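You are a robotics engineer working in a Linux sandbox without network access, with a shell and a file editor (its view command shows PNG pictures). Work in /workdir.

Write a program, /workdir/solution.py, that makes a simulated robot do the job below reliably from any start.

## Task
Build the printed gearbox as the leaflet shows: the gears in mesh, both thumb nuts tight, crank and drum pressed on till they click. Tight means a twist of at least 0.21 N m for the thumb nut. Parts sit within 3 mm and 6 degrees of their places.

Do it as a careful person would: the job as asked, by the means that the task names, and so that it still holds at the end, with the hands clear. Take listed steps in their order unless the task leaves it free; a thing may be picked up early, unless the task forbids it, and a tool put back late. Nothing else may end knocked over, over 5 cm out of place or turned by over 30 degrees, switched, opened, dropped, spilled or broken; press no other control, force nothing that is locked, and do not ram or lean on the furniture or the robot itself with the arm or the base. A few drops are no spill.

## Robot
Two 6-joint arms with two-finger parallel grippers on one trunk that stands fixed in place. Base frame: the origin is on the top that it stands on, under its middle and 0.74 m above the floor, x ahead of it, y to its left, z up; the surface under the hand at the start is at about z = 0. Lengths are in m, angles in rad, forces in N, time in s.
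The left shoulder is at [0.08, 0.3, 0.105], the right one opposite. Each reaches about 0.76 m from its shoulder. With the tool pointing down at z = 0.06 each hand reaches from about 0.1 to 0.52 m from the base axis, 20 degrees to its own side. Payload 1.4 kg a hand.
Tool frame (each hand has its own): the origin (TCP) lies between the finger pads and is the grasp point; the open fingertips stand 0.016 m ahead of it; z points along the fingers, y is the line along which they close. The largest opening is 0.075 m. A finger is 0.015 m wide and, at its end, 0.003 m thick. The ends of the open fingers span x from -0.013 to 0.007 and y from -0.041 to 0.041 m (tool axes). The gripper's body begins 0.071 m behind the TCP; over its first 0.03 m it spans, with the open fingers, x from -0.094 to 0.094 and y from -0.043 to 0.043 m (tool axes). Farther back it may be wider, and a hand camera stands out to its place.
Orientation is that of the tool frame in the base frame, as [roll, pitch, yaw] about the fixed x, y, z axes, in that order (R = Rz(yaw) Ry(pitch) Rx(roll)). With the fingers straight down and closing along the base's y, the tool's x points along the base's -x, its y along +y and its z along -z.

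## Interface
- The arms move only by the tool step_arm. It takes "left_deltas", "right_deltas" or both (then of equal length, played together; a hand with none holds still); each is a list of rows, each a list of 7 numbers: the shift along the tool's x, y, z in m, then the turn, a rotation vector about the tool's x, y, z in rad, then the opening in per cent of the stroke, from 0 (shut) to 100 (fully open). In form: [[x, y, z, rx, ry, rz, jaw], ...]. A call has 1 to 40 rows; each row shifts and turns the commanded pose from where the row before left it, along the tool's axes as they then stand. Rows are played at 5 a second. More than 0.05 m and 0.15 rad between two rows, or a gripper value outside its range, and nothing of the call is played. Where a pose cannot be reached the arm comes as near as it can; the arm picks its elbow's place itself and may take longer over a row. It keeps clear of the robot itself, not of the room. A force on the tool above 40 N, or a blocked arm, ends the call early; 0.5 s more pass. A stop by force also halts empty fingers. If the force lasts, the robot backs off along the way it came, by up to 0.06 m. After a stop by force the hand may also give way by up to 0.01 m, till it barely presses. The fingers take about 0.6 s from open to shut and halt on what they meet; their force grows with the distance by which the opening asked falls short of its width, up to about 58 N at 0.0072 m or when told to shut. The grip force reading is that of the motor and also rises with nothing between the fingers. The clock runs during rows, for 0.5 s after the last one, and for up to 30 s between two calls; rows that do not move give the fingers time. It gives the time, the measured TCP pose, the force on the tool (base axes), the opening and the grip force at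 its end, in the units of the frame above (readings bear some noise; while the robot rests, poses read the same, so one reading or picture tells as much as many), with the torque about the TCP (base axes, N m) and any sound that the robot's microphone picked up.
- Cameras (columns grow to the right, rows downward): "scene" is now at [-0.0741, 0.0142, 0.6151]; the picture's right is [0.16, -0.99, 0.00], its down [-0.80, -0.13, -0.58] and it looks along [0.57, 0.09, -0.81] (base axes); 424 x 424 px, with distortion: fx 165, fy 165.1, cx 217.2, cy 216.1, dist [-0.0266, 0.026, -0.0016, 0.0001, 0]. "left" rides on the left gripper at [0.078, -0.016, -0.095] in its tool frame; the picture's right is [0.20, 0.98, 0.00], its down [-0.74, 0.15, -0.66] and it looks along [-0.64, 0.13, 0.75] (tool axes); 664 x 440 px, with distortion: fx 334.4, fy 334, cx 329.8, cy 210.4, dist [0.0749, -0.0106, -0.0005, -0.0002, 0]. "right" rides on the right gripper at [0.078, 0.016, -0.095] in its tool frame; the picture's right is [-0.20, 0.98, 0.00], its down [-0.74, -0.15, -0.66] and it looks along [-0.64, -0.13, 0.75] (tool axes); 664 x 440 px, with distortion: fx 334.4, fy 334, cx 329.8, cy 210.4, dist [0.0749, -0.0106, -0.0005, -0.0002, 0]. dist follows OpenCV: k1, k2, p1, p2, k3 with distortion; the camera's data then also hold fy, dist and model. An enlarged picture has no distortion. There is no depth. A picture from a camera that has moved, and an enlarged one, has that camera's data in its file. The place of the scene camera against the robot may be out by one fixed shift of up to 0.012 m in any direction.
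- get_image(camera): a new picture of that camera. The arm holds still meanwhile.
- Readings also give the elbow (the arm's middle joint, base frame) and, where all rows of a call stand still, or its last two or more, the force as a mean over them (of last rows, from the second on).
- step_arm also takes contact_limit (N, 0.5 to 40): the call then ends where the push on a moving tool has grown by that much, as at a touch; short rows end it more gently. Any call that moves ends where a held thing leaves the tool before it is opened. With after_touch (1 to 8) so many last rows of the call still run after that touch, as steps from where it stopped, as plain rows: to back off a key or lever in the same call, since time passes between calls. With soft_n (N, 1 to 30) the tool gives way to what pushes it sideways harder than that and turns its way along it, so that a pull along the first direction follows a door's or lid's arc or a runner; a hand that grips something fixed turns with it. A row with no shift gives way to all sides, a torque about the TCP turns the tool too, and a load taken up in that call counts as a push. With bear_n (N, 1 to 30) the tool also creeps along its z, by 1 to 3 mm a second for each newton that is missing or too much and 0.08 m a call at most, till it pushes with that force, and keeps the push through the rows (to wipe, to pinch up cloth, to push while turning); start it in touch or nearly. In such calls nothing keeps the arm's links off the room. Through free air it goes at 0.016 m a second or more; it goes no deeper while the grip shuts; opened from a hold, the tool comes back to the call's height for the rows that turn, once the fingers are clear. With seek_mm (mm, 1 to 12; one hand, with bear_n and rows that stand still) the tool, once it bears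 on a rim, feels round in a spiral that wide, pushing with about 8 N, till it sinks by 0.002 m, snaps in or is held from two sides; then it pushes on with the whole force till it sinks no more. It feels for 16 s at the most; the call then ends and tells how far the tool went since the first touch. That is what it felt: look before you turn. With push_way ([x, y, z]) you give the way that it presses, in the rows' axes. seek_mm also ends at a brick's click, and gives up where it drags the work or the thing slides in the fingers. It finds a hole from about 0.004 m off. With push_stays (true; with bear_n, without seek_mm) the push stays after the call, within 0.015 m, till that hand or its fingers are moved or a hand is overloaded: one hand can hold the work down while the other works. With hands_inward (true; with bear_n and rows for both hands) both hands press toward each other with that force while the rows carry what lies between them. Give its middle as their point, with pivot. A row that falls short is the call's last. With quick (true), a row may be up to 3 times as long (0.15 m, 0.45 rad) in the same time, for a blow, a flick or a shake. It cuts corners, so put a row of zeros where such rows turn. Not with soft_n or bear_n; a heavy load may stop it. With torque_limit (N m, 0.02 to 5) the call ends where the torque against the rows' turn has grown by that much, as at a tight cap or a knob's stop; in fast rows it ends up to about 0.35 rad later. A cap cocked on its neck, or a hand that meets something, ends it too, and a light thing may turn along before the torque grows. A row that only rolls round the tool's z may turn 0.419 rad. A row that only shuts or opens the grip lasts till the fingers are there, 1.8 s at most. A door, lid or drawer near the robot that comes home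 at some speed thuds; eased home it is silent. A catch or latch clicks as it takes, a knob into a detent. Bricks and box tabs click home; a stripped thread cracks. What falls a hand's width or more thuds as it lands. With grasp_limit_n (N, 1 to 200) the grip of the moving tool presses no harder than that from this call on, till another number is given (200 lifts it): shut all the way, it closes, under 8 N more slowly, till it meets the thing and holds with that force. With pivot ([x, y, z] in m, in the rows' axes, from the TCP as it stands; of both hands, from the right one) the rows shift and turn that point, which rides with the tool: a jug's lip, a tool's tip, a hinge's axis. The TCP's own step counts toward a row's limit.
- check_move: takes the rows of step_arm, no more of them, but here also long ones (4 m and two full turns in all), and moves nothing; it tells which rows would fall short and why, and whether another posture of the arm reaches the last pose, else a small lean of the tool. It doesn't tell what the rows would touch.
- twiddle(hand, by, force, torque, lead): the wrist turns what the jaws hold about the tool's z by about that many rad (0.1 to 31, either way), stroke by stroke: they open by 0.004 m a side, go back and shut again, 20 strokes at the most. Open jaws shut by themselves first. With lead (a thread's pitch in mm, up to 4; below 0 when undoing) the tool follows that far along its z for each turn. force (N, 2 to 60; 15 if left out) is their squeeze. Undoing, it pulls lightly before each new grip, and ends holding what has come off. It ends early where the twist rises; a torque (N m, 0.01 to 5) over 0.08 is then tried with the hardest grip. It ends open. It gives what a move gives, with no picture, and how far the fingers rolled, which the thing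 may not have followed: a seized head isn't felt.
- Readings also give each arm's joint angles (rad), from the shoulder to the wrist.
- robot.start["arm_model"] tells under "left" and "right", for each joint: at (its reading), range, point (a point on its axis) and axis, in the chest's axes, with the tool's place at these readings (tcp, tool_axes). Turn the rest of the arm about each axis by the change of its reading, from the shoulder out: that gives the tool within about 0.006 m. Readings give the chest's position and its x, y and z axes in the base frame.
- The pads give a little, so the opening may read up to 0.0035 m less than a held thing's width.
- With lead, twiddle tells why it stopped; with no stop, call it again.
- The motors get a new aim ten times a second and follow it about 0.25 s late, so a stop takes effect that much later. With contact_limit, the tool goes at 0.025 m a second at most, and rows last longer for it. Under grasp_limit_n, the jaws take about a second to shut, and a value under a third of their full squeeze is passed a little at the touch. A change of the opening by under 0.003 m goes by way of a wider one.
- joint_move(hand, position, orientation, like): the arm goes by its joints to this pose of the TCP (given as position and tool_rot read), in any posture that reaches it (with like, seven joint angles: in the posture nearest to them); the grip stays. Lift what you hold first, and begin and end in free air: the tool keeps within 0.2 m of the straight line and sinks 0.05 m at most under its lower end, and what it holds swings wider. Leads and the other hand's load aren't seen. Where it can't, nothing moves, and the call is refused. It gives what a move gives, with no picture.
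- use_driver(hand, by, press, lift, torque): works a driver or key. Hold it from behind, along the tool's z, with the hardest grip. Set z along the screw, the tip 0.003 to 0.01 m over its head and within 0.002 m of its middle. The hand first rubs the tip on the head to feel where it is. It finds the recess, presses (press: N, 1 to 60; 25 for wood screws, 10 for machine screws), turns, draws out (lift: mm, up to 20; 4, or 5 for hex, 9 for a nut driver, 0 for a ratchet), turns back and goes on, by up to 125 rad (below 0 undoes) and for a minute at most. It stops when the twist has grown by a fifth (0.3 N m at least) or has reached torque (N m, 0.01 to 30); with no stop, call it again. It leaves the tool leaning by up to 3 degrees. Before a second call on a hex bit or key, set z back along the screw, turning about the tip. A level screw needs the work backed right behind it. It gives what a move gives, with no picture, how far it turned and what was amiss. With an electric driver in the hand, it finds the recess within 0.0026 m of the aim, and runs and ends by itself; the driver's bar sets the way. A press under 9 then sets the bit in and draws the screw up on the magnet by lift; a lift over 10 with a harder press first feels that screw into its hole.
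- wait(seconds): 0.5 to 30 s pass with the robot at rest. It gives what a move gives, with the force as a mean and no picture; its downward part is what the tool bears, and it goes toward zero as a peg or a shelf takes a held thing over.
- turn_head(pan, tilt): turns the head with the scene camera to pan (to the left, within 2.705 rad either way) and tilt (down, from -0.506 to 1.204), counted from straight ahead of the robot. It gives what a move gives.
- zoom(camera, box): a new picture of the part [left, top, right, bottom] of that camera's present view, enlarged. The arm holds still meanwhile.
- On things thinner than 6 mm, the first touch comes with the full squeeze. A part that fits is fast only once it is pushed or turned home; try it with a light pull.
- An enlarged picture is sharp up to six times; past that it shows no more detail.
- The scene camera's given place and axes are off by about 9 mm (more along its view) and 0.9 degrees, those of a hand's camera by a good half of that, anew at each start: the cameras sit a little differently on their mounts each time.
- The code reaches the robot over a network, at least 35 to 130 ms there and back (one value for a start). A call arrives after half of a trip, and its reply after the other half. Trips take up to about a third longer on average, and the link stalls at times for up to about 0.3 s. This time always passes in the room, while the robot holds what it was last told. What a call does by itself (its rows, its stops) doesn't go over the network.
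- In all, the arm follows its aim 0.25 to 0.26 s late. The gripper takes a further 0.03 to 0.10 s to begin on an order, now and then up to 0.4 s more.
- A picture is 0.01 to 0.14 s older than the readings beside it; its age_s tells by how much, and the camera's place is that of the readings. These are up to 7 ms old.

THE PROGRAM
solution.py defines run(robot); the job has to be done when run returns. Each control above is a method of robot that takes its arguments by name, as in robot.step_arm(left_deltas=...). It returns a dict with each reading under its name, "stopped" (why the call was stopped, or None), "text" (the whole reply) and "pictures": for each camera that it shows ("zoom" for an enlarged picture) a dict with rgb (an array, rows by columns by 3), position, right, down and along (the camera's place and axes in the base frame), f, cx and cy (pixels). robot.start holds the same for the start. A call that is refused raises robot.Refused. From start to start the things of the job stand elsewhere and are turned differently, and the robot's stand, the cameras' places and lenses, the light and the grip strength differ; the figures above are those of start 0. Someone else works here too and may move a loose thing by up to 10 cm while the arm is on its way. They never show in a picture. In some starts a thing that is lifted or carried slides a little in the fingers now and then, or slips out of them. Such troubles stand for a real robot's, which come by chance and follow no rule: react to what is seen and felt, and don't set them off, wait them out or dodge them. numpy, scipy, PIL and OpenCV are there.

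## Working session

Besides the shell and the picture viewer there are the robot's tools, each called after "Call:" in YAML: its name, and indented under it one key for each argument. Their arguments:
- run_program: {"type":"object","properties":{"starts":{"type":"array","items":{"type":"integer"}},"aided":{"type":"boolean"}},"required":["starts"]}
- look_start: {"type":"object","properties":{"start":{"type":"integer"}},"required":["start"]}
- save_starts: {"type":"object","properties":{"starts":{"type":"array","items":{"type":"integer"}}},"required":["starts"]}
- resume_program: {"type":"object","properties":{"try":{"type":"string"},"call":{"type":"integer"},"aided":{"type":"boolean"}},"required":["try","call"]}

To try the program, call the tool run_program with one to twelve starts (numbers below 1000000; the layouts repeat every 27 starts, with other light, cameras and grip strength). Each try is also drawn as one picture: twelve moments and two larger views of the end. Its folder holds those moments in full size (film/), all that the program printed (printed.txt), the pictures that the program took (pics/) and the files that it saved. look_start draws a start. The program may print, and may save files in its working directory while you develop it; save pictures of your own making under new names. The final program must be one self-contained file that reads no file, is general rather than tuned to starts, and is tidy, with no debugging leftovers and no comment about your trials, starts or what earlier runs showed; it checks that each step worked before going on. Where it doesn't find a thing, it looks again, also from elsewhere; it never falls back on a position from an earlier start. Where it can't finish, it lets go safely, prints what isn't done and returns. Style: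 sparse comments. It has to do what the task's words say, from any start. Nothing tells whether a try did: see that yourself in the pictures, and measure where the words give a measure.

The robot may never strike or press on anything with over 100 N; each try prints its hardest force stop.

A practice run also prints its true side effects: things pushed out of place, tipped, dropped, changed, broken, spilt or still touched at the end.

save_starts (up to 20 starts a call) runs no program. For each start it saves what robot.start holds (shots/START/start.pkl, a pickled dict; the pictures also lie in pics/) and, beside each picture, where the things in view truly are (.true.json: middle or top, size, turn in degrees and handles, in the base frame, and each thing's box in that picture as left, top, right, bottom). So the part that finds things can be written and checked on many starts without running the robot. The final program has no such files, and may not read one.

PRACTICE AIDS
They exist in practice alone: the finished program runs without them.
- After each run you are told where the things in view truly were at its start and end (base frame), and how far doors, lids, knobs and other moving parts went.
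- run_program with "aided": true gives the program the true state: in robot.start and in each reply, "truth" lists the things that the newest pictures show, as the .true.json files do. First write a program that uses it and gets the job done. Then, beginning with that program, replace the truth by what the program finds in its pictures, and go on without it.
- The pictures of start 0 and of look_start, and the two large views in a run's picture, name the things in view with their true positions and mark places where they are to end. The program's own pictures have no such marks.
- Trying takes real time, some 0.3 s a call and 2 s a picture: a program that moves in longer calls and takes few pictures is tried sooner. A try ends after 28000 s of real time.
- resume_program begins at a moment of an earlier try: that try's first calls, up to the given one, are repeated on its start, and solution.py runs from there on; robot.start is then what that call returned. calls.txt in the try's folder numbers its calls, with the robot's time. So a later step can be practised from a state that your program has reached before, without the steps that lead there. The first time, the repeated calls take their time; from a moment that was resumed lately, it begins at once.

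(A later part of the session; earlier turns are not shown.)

```bash
cd /workdir && cat src/a_geom.py src/b_vision.py src/c_parts.py
```

```text
"""Builds the printed gearbox. Lengths are in mm, poses are 4 x 4 matrices."""
import re
from collections import namedtuple
from contextlib import contextmanager, suppress
from itertools import accumulate

import cv2
import numpy as np
from scipy.linalg import eigh
from scipy.spatial import ConvexHull
from scipy.spatial.transform import Rotation

UP = np.array([0., 0., 1.])
DEG = np.pi / 180


def rot(w):
    w = np.asarray(w, float)
    if w.ndim == 1:
        return cv2.Rodrigues(w)[0]
    return Rotation.from_rotvec(w.reshape(-1, 3)).as_matrix().reshape(*w.shape, 3)


def rotvec(R):
    return Rotation.from_matrix(R).as_rotvec()


def pose(p=(0, 0, 0), R=np.eye(3)):
    T = np.zeros(np.broadcast_shapes(np.shape(p)[:-1], R.shape[:-2]) + (4, 4))
    T[..., :3, :3], T[..., :3, 3], T[..., 3, 3] = R, p, 1
    return T


def flat(x, y, z=0., yaw=0.):
    return pose((x, y, z), rot(np.multiply.outer(yaw, UP)))


def inv(T):
    return pose(-T[:3, :3].T @ T[:3, 3], T[:3, :3].T)


def apply(T, X):
    if T.ndim == 2:
        return np.asarray(X, float) @ T[:3, :3].T + T[:3, 3]
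    return np.asarray(X, float) @ T[..., :3, :3].swapaxes(-1, -2) + T[..., None, :3, 3]


def shifted(T, d):
    return pose(T[..., :3, 3] + d, T[..., :3, :3])


def spun(T, centre, angle):
    """T turned clockwise, as seen from above, about the upright through centre."""
    return flat(*centre, -np.asarray(angle)) @ pose(-centre) @ T


def twist(T):
    return np.r_[rotvec(T[:3, :3]), T[:3, 3]]


def untwist(x):
    return pose(x[3:], rot(x[:3]))


def adjoint(T):
    R = T[:3, :3]
    return np.block([[R, 0 * R], [np.cross(T[:3, 3], R.T).T, R]])


def between(A, B, count):
    """Poses on the straight way from A to B, both included."""
    k = np.linspace(0, 1, count)[:, None]
    return pose(A[:3, 3] + k * (B[:3, 3] - A[:3, 3]), A[:3, :3] @ rot(k * rotvec(A[:3, :3].T @ B[:3, :3])))


def unit(v):
    return v / np.maximum(np.linalg.norm(v, axis=-1, keepdims=True), 1e-12)


def wrap(a, period=2 * np.pi):
    return (a + period / 2) % period - period / 2


def yaw_of(T):
    return np.arctan2(T[1, 0], T[0, 0])


def lean_of(T):
    return np.arccos(np.clip(T[2, 2], -1, 1))


def swing(a, b):
    """The smallest rotation that takes the direction a to b."""
    c = np.cross(a, b)
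    return rot(unit(c) * np.arctan2(np.linalg.norm(c), a @ b))


def tool_down(yaw, tilt=0.):
    """Fingers down, the camera looking toward yaw; a positive tilt points the fingers that way too."""
    return rot(UP * yaw) @ rot((0, -tilt, 0)) @ np.diag([-1., 1., -1.])


class Chain:
    """Kinematics of one arm. Joints: turret, shoulder, elbow, wrist pitch, wrist swing, roll."""
    USED = [0, 1, 3, 4, 5, 6]
    SQUARE = np.array([0, 0, 1, 1, 1, 0]) * np.pi / 2

    def __init__(self, model, chest):
        at, self.limits, point, axis = (np.array(model[k], float)[self.USED] for k in ('at', 'range', 'point', 'axis'))
        self.limits[2, 0] = .4
        self.zero, self.points, self.axes = at, point * 1e3 + chest, unit(axis)
        self.tcp = pose(np.array(model['tcp']) * 1e3 + chest, Rotation.from_matrix(np.array(model['tool_axes']).T).as_matrix())
        self.tcp, (self.points, self.axes) = self.forward(self.SQUARE), self.lines(self.SQUARE)
        self.zero, self.sense = self.SQUARE, np.sign(self.axes[0, 2])
        foot, shoulder, elbow, pitch, hinge, roll = self.points
        self.foot = foot[:2]
        self.shoulder = np.array([shoulder[0] - foot[0], shoulder[2]])
        self.upper, self.fore = elbow[2] - shoulder[2], (pitch - elbow)[[0, 2]]
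        self.drop = pitch[2] - hinge[2]
        self.wrist = apply(inv(self.tcp), (roll[0], roll[1], hinge[2]))

    def links(self, q):
        """How each link has moved from the square posture."""
        R = rot(self.axes * (q - self.zero)[..., None])
        turns = np.moveaxis(pose(self.points - (R @ self.points[..., None])[..., 0], R), -3, 0)
        return list(accumulate(turns, np.matmul))

    def forward(self, q):
        return self.links(q)[5] @ self.tcp

    def lines(self, q):
        M = np.array(self.links(q))
        return apply(M, self.points[:, None])[:, 0], (M[:, :3, :3] @ self.axes[..., None])[..., 0]

    def levers(self, q):
        """How much farther out than usual the weight hangs from shoulder, elbow and wrist."""
        slope = q[..., 1] + q[..., 2] - np.pi / 2
        hand = 150 * np.cos(slope + q[..., 3])
        fore = self.fore[0] * np.cos(slope) + self.fore[1] * np.sin(slope) + .6 * hand
        return np.stack([self.upper * np.sin(q[..., 1]) + fore - 350, fore - 250, hand], -1) / 300

    def solve(self, T):
        """Joint angles for one pose or a stack of poses; NaN where the arm is too short."""
        R = T[..., :3, :3]
        w = T[..., :3, 3] + R @ self.wrist
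        bearing = np.arctan2(w[..., 1] - self.foot[1], w[..., 0] - self.foot[0])
        c, s = np.cos(bearing), np.sin(bearing)
        out, side = np.stack([c, s, 0 * c], -1), np.stack([-s, c, 0 * c], -1)
        z = R[..., 2]
        tilt = np.arctan2((z * out).sum(-1), -z[..., 2])
        r = np.hypot(w[..., 0] - self.foot[0], w[..., 1] - self.foot[1]) - self.drop * np.sin(tilt) - self.shoulder[0]
        h = w[..., 2] + self.drop * np.cos(tilt) - self.shoulder[1]
        a, b, d = self.upper, np.hypot(*self.fore), np.hypot(r, h)
        with np.errstate(invalid='ignore'):
            q1 = np.arctan2(r, h) - np.arccos((a * a + d * d - b * b) / (2 * a * d))
            q2 = np.arccos((d * d - a * a - b * b) / (2 * a * b)) + np.arctan2(self.fore[1], self.fore[0])
        hinge = out * np.cos(tilt)[..., None] + UP * np.sin(tilt)[..., None]
        q4 = np.pi / 2 - self.sense * np.arcsin(np.clip((z * side).sum(-1), -1, 1))
        q5 = self.sense * np.arctan2((hinge * R[..., 1]).sum(-1), -(hinge * R[..., 0]).sum(-1))
        return np.stack([self.sense * bearing, q1, q2, np.pi - tilt - q1 - q2, q4, q5], -1)

    def margin(self, q):
        """Distance to the nearest joint limit; negative where the pose is out of reach."""
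        return np.nan_to_num(np.minimum(q - self.limits[:, 0], self.limits[:, 1] - q).min(-1), nan=-1.)


# The log chroma (R/G, B/G) of each material against that of the table.
HUES = {'grey': (-.11, .21), 'yellow': (.10, -.93), 'brass': (.15, -.58), 'orange': (.58, -.60),
        'green': (-.75, -.30), 'blue': (-.52, .73)}
COLOURS = ['table', 'white', 'black', *HUES]


def ramp(x, low, high):
    return np.clip((x - low) / (high - low), 0, 1)


def sample(image, P):
    P = P.astype(np.float32)
    return cv2.remap(image, P[..., 0], P[..., 1], cv2.INTER_LINEAR, borderMode=cv2.BORDER_REPLICATE)


def camera_of(picture):
    axes = np.array([picture['right'], picture['down'], picture['along']]).T
    return pose(np.array(picture['position']) * 1e3, Rotation.from_matrix(axes).as_matrix())


def log_colours(rgb):
    log = np.log(cv2.GaussianBlur(rgb.astype(np.float32), (0, 0), 1) + 4)
    return log[..., [0, 2]] - log[..., 1:2], log.mean(2)


def table_chroma(picture):
    """The colour that the table has for this camera."""
    X = apply(inv(camera_of(picture)), box(np.arange(120, 480, 5), np.arange(-380, 400, 5), [0]))
    P = X[:, :2] / np.maximum(X[:, 2:], 5) * picture['f'] + (picture['cx'], picture['cy'])
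    chroma = sample(log_colours(picture['rgb'])[0], P[None, ((P > 0) & (P < picture['rgb'].shape[1::-1])).all(1)])[0]
    greyness = chroma @ HUES['grey']
    mode = np.median(chroma[greyness < np.median(greyness)], 0)
    for width in (.1, .06, .04):
        near = np.linalg.norm(chroma - mode, axis=1) < width
        mode = chroma[near].mean(0) if near.any() else mode
    return mode


class View:
    """An undistorted picture, the pose of its camera, and the pixels that are of no use."""

    def __init__(self, picture, table):
        self.rgb, self.f, self.centre = picture['rgb'], picture['f'], np.array([picture['cx'], picture['cy']])
        self.camera, self.size = camera_of(picture), np.array(self.rgb.shape[1::-1])
        self.sharp = cv2.GaussianBlur(self.rgb.astype(np.float32), (0, 0), .6)
        chroma, level = log_colours(self.rgb)
        few = chroma[::5, ::5].reshape(-1, 2)
        for _ in range(2):
            near = np.linalg.norm(few - table, axis=1) < .05
            table = few[near].mean(0) if near.mean() > .08 else table
        self.chroma, self.maps = chroma - table, {}
        weight = self.colour('table')
        mean = float((weight * level).sum() / weight.sum()) if weight.mean() > .02 else 4.5
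        for blur in (14, 4):
            small = [cv2.GaussianBlur(cv2.resize(a, None, fx=.125, fy=.125, interpolation=cv2.INTER_AREA), (0, 0), blur)
                     for a in (weight * level, weight)]
            self.level = level - cv2.resize((small[0] + .02 * mean) / (small[1] + .02), tuple(map(int, self.size)))
            weight = weight * (self.level > -.45)
        self.blind = np.zeros(self.rgb.shape[:2], np.uint8)

    def colour(self, name):
        """How well each pixel matches a material, from 0 to 1."""
        if name not in self.maps:
            if name == 'table':
                p = ramp(np.linalg.norm(self.chroma, axis=2), .16, .09)
            elif name == 'white':
                along = self.chroma @ unit(np.float32(HUES['grey']))
                p = ramp(along, .05, .12) * ramp(np.linalg.norm(self.chroma - np.float32(HUES['grey']), axis=2), .3, .22) * ramp(self.level, -.9, -.6)
            elif name == 'black':
                p = ramp(np.linalg.norm(self.chroma - np.float32(HUES['grey']) * .7, axis=2), .45, .3) * ramp(self.level - .2 * (1 - self.colour('table')), -.45, -.75)
            else:
                hue = np.float32(HUES[name])
                along = self.chroma @ unit(hue)
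                across = np.abs(self.chroma @ unit(hue[::-1] * np.float32([1, -1])))
                size = np.linalg.norm(hue)
                p = ramp(along, .3 * size, .65 * size) * ramp(across - .3 * along, .12, .04)
                if name == 'grey':
                    p = p * ramp(along, .6, .45)
            self.maps[name] = p.astype(np.float32)
        return self.maps[name]

    def project(self, X):
        return X[..., :2] / np.maximum(X[..., 2:], 5) * self.f + self.centre

    def pixel(self, X):
        return self.project(apply(inv(self.camera), X))

    def ground(self, P, z=0.):
        """Where the rays through the pixels P meet the height z."""
        P = np.asarray(P, float)
        rays = np.concatenate([(P - self.centre) / self.f, np.ones_like(P[..., :1])], -1) @ self.camera[:3, :3].T
        return self.camera[:3, 3] + rays * (z - self.camera[2, 3]) / np.minimum(rays[..., 2:], -1e-3)

    def paint(self, mask, hulls, T, value=1):
        M = inv(self.camera) @ T
        for vertices in hulls:
            X = apply(M, vertices)
            if X[:, 2].max() > 20:
                P = np.round(np.clip(self.project(X), -2e4, 2e4) * 16).astype(np.int32)
                cv2.fillConvexPoly(mask, cv2.convexHull(P), value, shift=4)
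        return mask

    def hide(self, hulls, T, margin):
        """Marks what stands in the way as blind, with a margin in pixels."""
        mask = self.paint(np.zeros_like(self.blind), hulls, T)
        self.blind |= cv2.distanceTransform(1 - mask, cv2.DIST_L2, 3) <= margin

    def hide_balls(self, centres, radii):
        for X, r in zip(apply(inv(self.camera), centres), radii):
            if X[2] > r:
                cv2.circle(self.blind, np.round(self.project(X)).astype(int).tolist(), int(r * self.f * np.linalg.norm(X) / X[2] ** 2), 1, -1)

    def usable(self, P, border=3):
        inside = ((P > border) & (P < self.size - 1 - border)).all(-1)
        x, y = np.moveaxis(np.clip(np.round(P), 0, self.size - 1).astype(int), -1, 0)
        return inside & (self.blind[y, x] == 0)


class Shape:
    """Convex solids (vertices, colour, whether their creases show; None for one that only hides others)
    and flat outlines (points, colour within)."""

    def __init__(self, solids, outlines=()):
        self.solids, self.outlines = list(solids), list(outlines)
        self.hulls = [np.array(s[0], float) for s in self.solids]
        self.colours = np.array([COLOURS.index(s[1]) if s[1] else -1 for s in self.solids])
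        edges, planes = [], []
        for vertices, colour, (_, _, creases) in zip(self.hulls, self.colours, self.solids):
            hull = ConvexHull(vertices)
            planes.append(hull.equations[np.unique(hull.equations.round(3), axis=0, return_index=True)[1]])
            i, k = np.nonzero(hull.neighbors > np.arange(len(hull.neighbors))[:, None])
            n1, n2 = hull.equations[i, :3], hull.equations[hull.neighbors[i, k], :3]
            a, b = vertices[hull.simplices[i, (k + 1) % 3]], vertices[hull.simplices[i, (k + 2) % 3]]
            bend = (n1 * n2).sum(1)
            edges.append(np.c_[a, b, n1, n2, bool(creases) & (bend < .5), np.full(len(a), colour), np.zeros(len(a))][(bend < .99999) & (creases is not None)])
        for points, colour in self.outlines:
            a = np.array(points, float)
            b = np.roll(a, -1, 0)
            out = unit(np.cross(b - a, UP))
            edges.append(np.c_[a, b, UP + 0 * a, out, np.zeros(len(a)), np.full(len(a), COLOURS.index(colour) if colour else -1), np.ones(len(a))])
        self.edges = np.vstack(edges)
        self.planes, self.first = np.vstack(planes).astype(np.float32), np.cumsum([0] + [len(p) for p in planes[:-1]])
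        self.vertices = np.vstack(self.hulls)
        self.middle = (self.vertices.min(0) + self.vertices.max(0)) / 2
        self.radius = np.linalg.norm(self.vertices - self.middle, axis=1).max()
        ways = np.array([(np.cos(a), np.sin(a), z) for a in np.arange(12) * np.pi / 6 for z in (-2, 2)])
        self.outermost = self.vertices[np.unique((self.vertices @ ways.T).argmax(0))]

    def crossing(self, X, eye, shrink):
        """Where each ray from the eye (0) through X (1) enters each solid; infinite for a miss."""
        start = (self.planes[:, :3] @ eye + self.planes[:, 3] + shrink).astype(np.float32)
        slope = (X - eye).astype(np.float32) @ self.planes[:, :3].T
        t = -start / np.where(np.abs(slope) < 1e-9, 1e-9, slope)
        enter = np.maximum.reduceat(np.where(slope < 0, t, -np.inf), self.first, axis=1)
        leave = np.minimum.reduceat(np.where(slope < 0, np.inf, t), self.first, axis=1)
        return np.where(enter < leave, enter, np.inf)

    def marks(self, view, T, spacing):
        """Points on the visible edges, their outward normals across the line of sight, and the colour
        within wherever the edge parts it from another one (else -1)."""
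        M = inv(view.camera) @ T
        eye, e = inv(M)[:3, 3], self.edges
        front = [((eye - e[:, :3]) * e[:, k:k + 3]).sum(1) > 0 for k in (6, 9)]
        rim = np.where(e[:, 14] > 0, front[0], front[0] != front[1])
        keep = rim | (front[0] & front[1] & (e[:, 12] > 0))
        e, rim = e[keep], rim[keep]
        ends = [apply(M, e[:, k:k + 3]) for k in (0, 3)]
        depth = np.maximum(np.maximum(ends[0][:, 2], ends[1][:, 2]), 60)
        length = np.linalg.norm(np.cross(e[:, 3:6] - e[:, :3], unit(e[:, :3] - eye)), axis=1) * view.f / depth
        run = np.r_[0, np.cumsum(length)]
        at = np.interp(np.arange(spacing / 2, run[-1], spacing), run, np.arange(len(run)))
        i = at.astype(int)
        e, rim = e[i], rim[i]
        X = e[:, :3] + (e[:, 3:6] - e[:, :3]) * (at - i)[:, None]
        keep = view.usable(view.project(apply(M, X))) & (apply(M, X)[:, 2] > 30)
        e, rim, X = e[keep], rim[keep], X[keep]
        N = unit(np.cross(e[:, 3:6] - e[:, :3], X - eye))
        N *= np.where((N * (e[:, 9:12] + e[:, 6:9] * (1 - e[:, 14:]))).sum(1) < 0, -1, 1)[:, None]
        keep = self.crossing(X + .1 * N, eye, .08).min(1, initial=np.inf) > 1
        e, rim, X, N = e[keep], rim[keep], X[keep], N[keep]
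        behind = self.crossing(X + .7 * N, eye, 0)
        same = np.isfinite(behind).any(1) & (self.colours[behind.argmin(1)] == e[:, 13])
        return X, N, np.where(rim & (~same | (e[:, 14] > 0)), e[:, 13], -1).astype(int)


def find_edges(view, P, n, colour, reach, by_colour):
    """Looks along the normals n from the pixels P for the best edge; gives its offset and its weight."""
    step = max(.5, reach / 16)
    lag = 2 if by_colour else 1
    pad = 6
    k = step * np.arange(-np.ceil(reach / step) - pad, np.ceil(reach / step) + pad + 1)
    Q = P[:, None] + n[:, None] * k[:, None]
    side = n[:, None, ::-1] * [1, -1] * 1.5
    strip = (sample(view.sharp, Q) + sample(view.sharp, Q + side) + sample(view.sharp, Q - side)) / 3
    ahead = lambda a, d: a[:, pad + d:a.shape[1] - pad + d]
    change = ahead(strip, lag) - ahead(strip, -lag)
    grey = change.mean(2, keepdims=True)
    strength = np.sqrt(grey[..., 0] ** 2 + 1.5 * ((change - grey) ** 2).sum(2))
    light = (ahead(strip, 4) + ahead(strip, -4)).mean(2) / 2 + 20
    score = np.tanh(strength / light / .25)
    for c in set(colour) - {-1}:
        p = sample(view.colour(COLOURS[c]), Q[colour == c])
        drop = np.clip((ahead(p, -6) + ahead(p, -3) - ahead(p, 3) - ahead(p, 6)) / 2, 0, 1)
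        score[colour == c] = drop * (.3 + score[colour == c]) if by_colour else (.25 + drop) * score[colour == c] * 1.5
    if by_colour:
        score[colour < 0] = 0
    k = k[pad:-pad]
    rank = score * (1 + 1e-3 * strength) * np.exp(-.5 * (k / (.8 * reach)) ** 2) * ahead(view.usable(Q), 0)
    if not by_colour:
        rank[:, 1:-1] *= (strength[:, 1:-1] >= strength[:, :-2]) & (strength[:, 1:-1] >= strength[:, 2:])
    j, i = 1 + rank[:, 1:-1].argmax(1), np.arange(len(P))
    a, b, c = (strength[i, j + d] for d in (-1, 0, 1))
    offset = k[j] + step * np.clip(.5 * (a - c) / np.minimum(a - 2 * b + c, -1e-6), -.5, .5)
    return offset, np.minimum(2 * score[i, j], 1) * (rank[i, j] > 0)


class Fit:
    """The pose of a shape in a view, found from a guess by its edges.

    The guess is trusted to sigma: turns about the shape's x, y, z (degrees), then shifts along them.
    reach is how far off, in pixels, the guess may lie."""

    def __init__(self, view, shape, guess, sigma, reach, start=None, spacing=5):
        self.T, self.share, self.count, self.support, self.cover = guess if start is None else start, 0., 0, 0., np.eye(6) * 1e6
        prior = np.diag(1 / (np.array(sigma) * np.repeat([DEG, 1], 3)) ** 2)
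        reaches = [r for r in reach * .62 ** np.arange(12) if r > 3.5] + [3.5, 3, 2.5]
        made = np.inf
        for reach in reaches:
            if reach < made * .45 or reach == 3:
                X, N, colour = shape.marks(view, self.T, spacing * (2 if reach > 8 else 1))
                made = reach
            if len(X) < 12:
                self.share = 0.
                return
            M = inv(view.camera) @ self.T
            P = view.project(apply(M, X))
            n = unit(view.project(apply(M, X + .1 * N)) - P)
            offset, weight = find_edges(view, P, n, colour, reach, reach > 8 and colour.max() >= 0)
            Q = P + n * offset[:, None]
            for scale in np.array([.6, .35, .2, .2]) * reach:
                M = inv(view.camera) @ self.T
                Y = apply(M, X)
                miss = ((Q - view.project(Y)) * n).sum(1)
                push = (np.c_[n, -(n * Y[:, :2]).sum(1) / Y[:, 2]] * view.f / Y[:, 2:]) @ M[:3, :3]
                J = np.c_[np.cross(X, push), push]
                w = weight / (1 + (miss / scale) ** 2) ** 2 / scale ** 2 * min(.5, 40 / len(X))
                H = J.T @ (J * w[:, None]) + prior
                d = np.linalg.solve(H, J.T @ (w * miss) + prior @ twist(inv(self.T) @ guess))
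                self.T = self.T @ untwist(d)
        good = weight * (np.abs(miss) < 1.2)
        outer = colour >= 0 if (colour >= 0).sum() > 10 else colour < 99
        self.all = good.mean()  #DEV
        self.share, self.count, self.cover = good[outer].mean(), good.sum(), np.linalg.inv(H)
        borne, offered = (J.T @ (J * w[:, None]) for w in (good, np.ones(len(J))))
        self.support = eigh(borne + 20 * prior, offered + 40 * prior, eigvals_only=True)[0]
        self.X, self.miss, self.weight, self.colour, self.Q, self.n, self.M = X, miss, weight, colour, Q, n, inv(view.camera) @ self.T  #DEV

    def spread(self, point):
        """The standard error of a point of the shape."""
        J = np.c_[np.cross(np.eye(3), point).T, np.eye(3)]
        return np.sqrt(np.linalg.eigvalsh(J @ self.cover @ J.T).max())


def match(view, shape, T, colour, radius):
    """Slides the silhouette at T over the picture by up to radius pixels; gives the scores and their pixels."""
    P = view.pixel(apply(T, shape.vertices))
    span = np.ptp(P, axis=0)
    zoom = min(1., 36 / span.min(), 160 / span.max())
    rim = int(np.clip(.16 * span.min() * zoom, 2, 6))
    corner, play = P.min(0) - (rim + 1) / zoom, int(radius * zoom) + 1
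    size = (span * zoom + 2 * rim + 4).astype(int)

    def stencil(hulls):
        mask = np.zeros(size[::-1], np.uint8)
        for hull in hulls:
            cv2.fillConvexPoly(mask, cv2.convexHull(np.round((view.pixel(apply(T, hull)) - corner) * zoom * 16).astype(np.int32)), 1, shift=4)
        return mask

    def contrast(image, inner, outer):
        warp = lambda a: cv2.warpAffine(a, np.c_[np.eye(2) * zoom, play - corner * zoom], tuple(map(int, size + 2 * play)))
        seen = warp(1 - view.blind.astype(np.float32))
        image = warp(cv2.blur(image, (int(1 / zoom) | 1,) * 2)) * seen
        mean = lambda a, mask: cv2.matchTemplate(a, (mask / max(mask.sum(), 1)).astype(np.float32), cv2.TM_CCORR)
        return np.subtract(*[mean(image, mask) / np.maximum(mean(seen, mask), .6) for mask in (inner, outer)])

    mask = stencil(shape.hulls)
    scores = contrast(view.colour(colour), mask, cv2.dilate(mask, cv2.getStructuringElement(cv2.MORPH_ELLIPSE, (2 * rim + 1,) * 2)) - mask)
    if colour == 'white' and T[2, 2] > .9:
        # A white tube hardly stands out from the table, but its bore does from its top.
        bore = shape.outlines[0][0]
        face, hole = stencil([bore * (1.5, 1.5, 1)]) - stencil([bore]), stencil([bore * (.7, .7, 1)])
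        scores = np.sqrt(np.clip(scores, 0, 1) * np.clip(contrast(view.level, face, hole) / .55, 0, 1))
    shift = (np.stack(np.meshgrid(*[np.arange(2 * play + 1)] * 2), -1) - play) / zoom
    return scores, view.pixel(apply(T, shape.middle)) + shift


def circle(r, z, x=0., y=0., n=40):
    a = np.arange(n) * 2 * np.pi / n
    return np.c_[x + r * np.cos(a), y + r * np.sin(a), np.full(n, z)]


def rod(r, z0, z1, c0=0., c1=0., x=0., y=0., n=40):
    """A cylinder with the chamfers c0 and c1."""
    return np.vstack([circle(a, z, x, y, n) for a, z in ((r - c0, z0), (r, z0 + c0), (r, z1 - c1), (r - c1, z1))])


def box(xs, ys, zs):
    return np.array([(x, y, z) for x in xs for y in ys for z in zs], float)


def slab(x, y, z, c0=.5, c1=.5):
    return np.vstack([box((c - x, x - c), (c - y, y - c), [h]) for c, h in ((c0, 0), (0, c0), (0, z - c1), (c1, z))])


def teeth(count, sections, z, phase=0.):
    """Sections of a tooth: radius, half width, half height."""
    one = np.vstack([box([r], (-w, w), (z - h, z + h)) for r, w, h in sections])
    return [apply(flat(0, 0, 0, phase + k * 2 * np.pi / count), one) for k in range(count)]


def wheel(z):
    return [rod(21.8, z, z + 10, .3, .3)] + teeth(20, [(21.3, 2.1, 3.3), (24.4, 1.8, 3.4), (27.4, .6, 3.5), (21.3, .3, 5), (25, .3, 4.4)], z + 5)


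def pinion(z, phase=0.):
    return teeth(10, [(9, 1.3, 4.4), (12.3, 1.7, 4.1), (14.85, .5, 4.2), (9, .3, 5), (12.6, .3, 4.8)], z + 5, phase)


def solid(colour, hulls, holes=()):
    return Shape([(v, colour, False) for v in hulls], [(h, None) for h in holes])


PINS = dict(zip('ABCD', [(38.1 * (k - 1.5), 0.) for k in range(4)]))
POSTS = {'threaded 1': (-105.15, -17.), 'plain 1': (-105.15, 17.), 'plain 2': (105.15, -17.), 'threaded 2': (105.15, 17.)}
SPOTS = {**PINS, **POSTS}
TOPS = {'A': 42, 'B': 54, 'C': 54, 'D': 42, 'threaded 1': 66, 'threaded 2': 66, 'plain 1': 54, 'plain 2': 54}
LABELS = [(np.array([(x0, -43, 12), (x0 + 44, -43, 12), (x0 + 44, -32, 12), (x0, -32, 12)]), c)
          for x0, c in ((-79.15, 'orange'), (35.15, 'green'))]
BASE_LINES = LABELS + [(box((-124.8, 124.8), (-44.8, 44.8), [11.85])[[0, 2, 3, 1]], None)]

SHAPES = {
    'base': Shape([(slab(125, 45, 12, 1.7), 'grey', False)] + [(rod(4, 11, TOPS[k], 0, 1, *SPOTS[k], 24), None, False) for k in SPOTS], BASE_LINES),
    'cover': Shape([(slab(118, 28, 8), 'grey', True)], [(circle(8.6 if k in 'AD' else 4.6, 8, *SPOTS[k]), None) for k in SPOTS]),
    'pillar': solid('white', [rod(8, 0, 34, .5, .5)], [circle(4.75, 34)]),
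    'long spacer': solid('black', [rod(8, 0, 22, .5, .5)], [circle(4.6, 22)]),
    'short spacer': solid('yellow', [rod(8, 0, 11, .5, .5)], [circle(4.75, 11)]),
    'thumb nut': solid('brass', [rod(13.25, 4.7, 14), rod(8, 0, 8)] + teeth(18, [(13.05, 1.7, 4.65), (14, .6, 4.65)], 9.35), [circle(4.35, 14)]),
    'winding drum': solid('green', [rod(20, 0, 3, .5, .5), rod(20, 15, 18, .5, .5), rod(14, 1, 17)], [circle(5.2, 18)]),
    'crank': solid('orange', [rod(11, 0, 11.7, .6, .6), rod(7.4, 0, 7.7, .5, .5, 27.7), box((8, 27.7), (-6.8, 6.8), (.3, 7.4)),
                              np.vstack([circle(r, z, 27.7) for r, z in ((5.8, 7), (7, 27.1), (5, 30))])], [circle(5.1, 11.7)]),
    'input pinion': solid('orange', [rod(9.45, 0, 10, .3, .3), rod(8, 9, 44.5, 0, .5), rod(4.8, 40, 56, 0, 1.3)] + pinion(0)),
    'output gear': solid('green', wheel(0) + [rod(8, 9, 22.2, 0, .6), rod(4.8, 20, 34, 0, 1.3)]),
    'double gear': solid('blue', wheel(0) + [rod(9.45, 9, 22, 0, .4)] + pinion(11.2, 9 * DEG), [circle(4.3, 22)]),
}
PLAIN = {kind: Shape([(v, None, creases) for v, _, creases in shape.solids], shape.outlines) for kind, shape in SHAPES.items()}


def fingers(gap):
    tip = np.vstack([box((-2.9, 7), (.45, 2.2), [16]), box((-33.2, 7.7), (.75, 9.65), [-25])])
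    root = np.vstack([box((-14.5, 7.2), (.75, .9), [2]), box((-58.3, 8.3), (2.65, 24.1), (-55.2, -75))])
    return [(v + (0, gap / 2, 0)) * (1, side, 1) for v in (tip, root) for side in (1, -1)]


PALM = box((-95, 12), (-56, 56), (-68, -90))


def hand_balls(gap, eye):
    """Balls (x, y, z, radius) over the fingers and around the gripper's body and its camera."""
    balls = []
    for z, back, thick, r in ((16, -5, 2.5, 0), (11, -9, 3.5, 0), (5, -14, 4.5, 0), (-2, -20, 6, 0), (-10, -27, 7.5, .5),
                              (-19, -36, 10, 1), (-29, -46, 13.5, 2), (-41, -60, 19, 4), (-55, -76, 24, 6)):
        xs = np.linspace(back, 7.5, min(int((7.5 - back) / 7) + 2, 7))
        balls += [(x, side * (gap / 2 + y), z, r) for x in xs for y in (.5, thick) for side in (1, -1)]
    balls += [(x, y, -78, 20) for x in (-84, -56, -28, 0) for y in (-42, -14, 14, 42)]
    balls += [(-44, 0, -108, 38), (-44, 0, -140, 38), (*eye, 24), (50, eye[1], -100, 15), (25, eye[1], -100, 15)]
    return np.array(balls)
```

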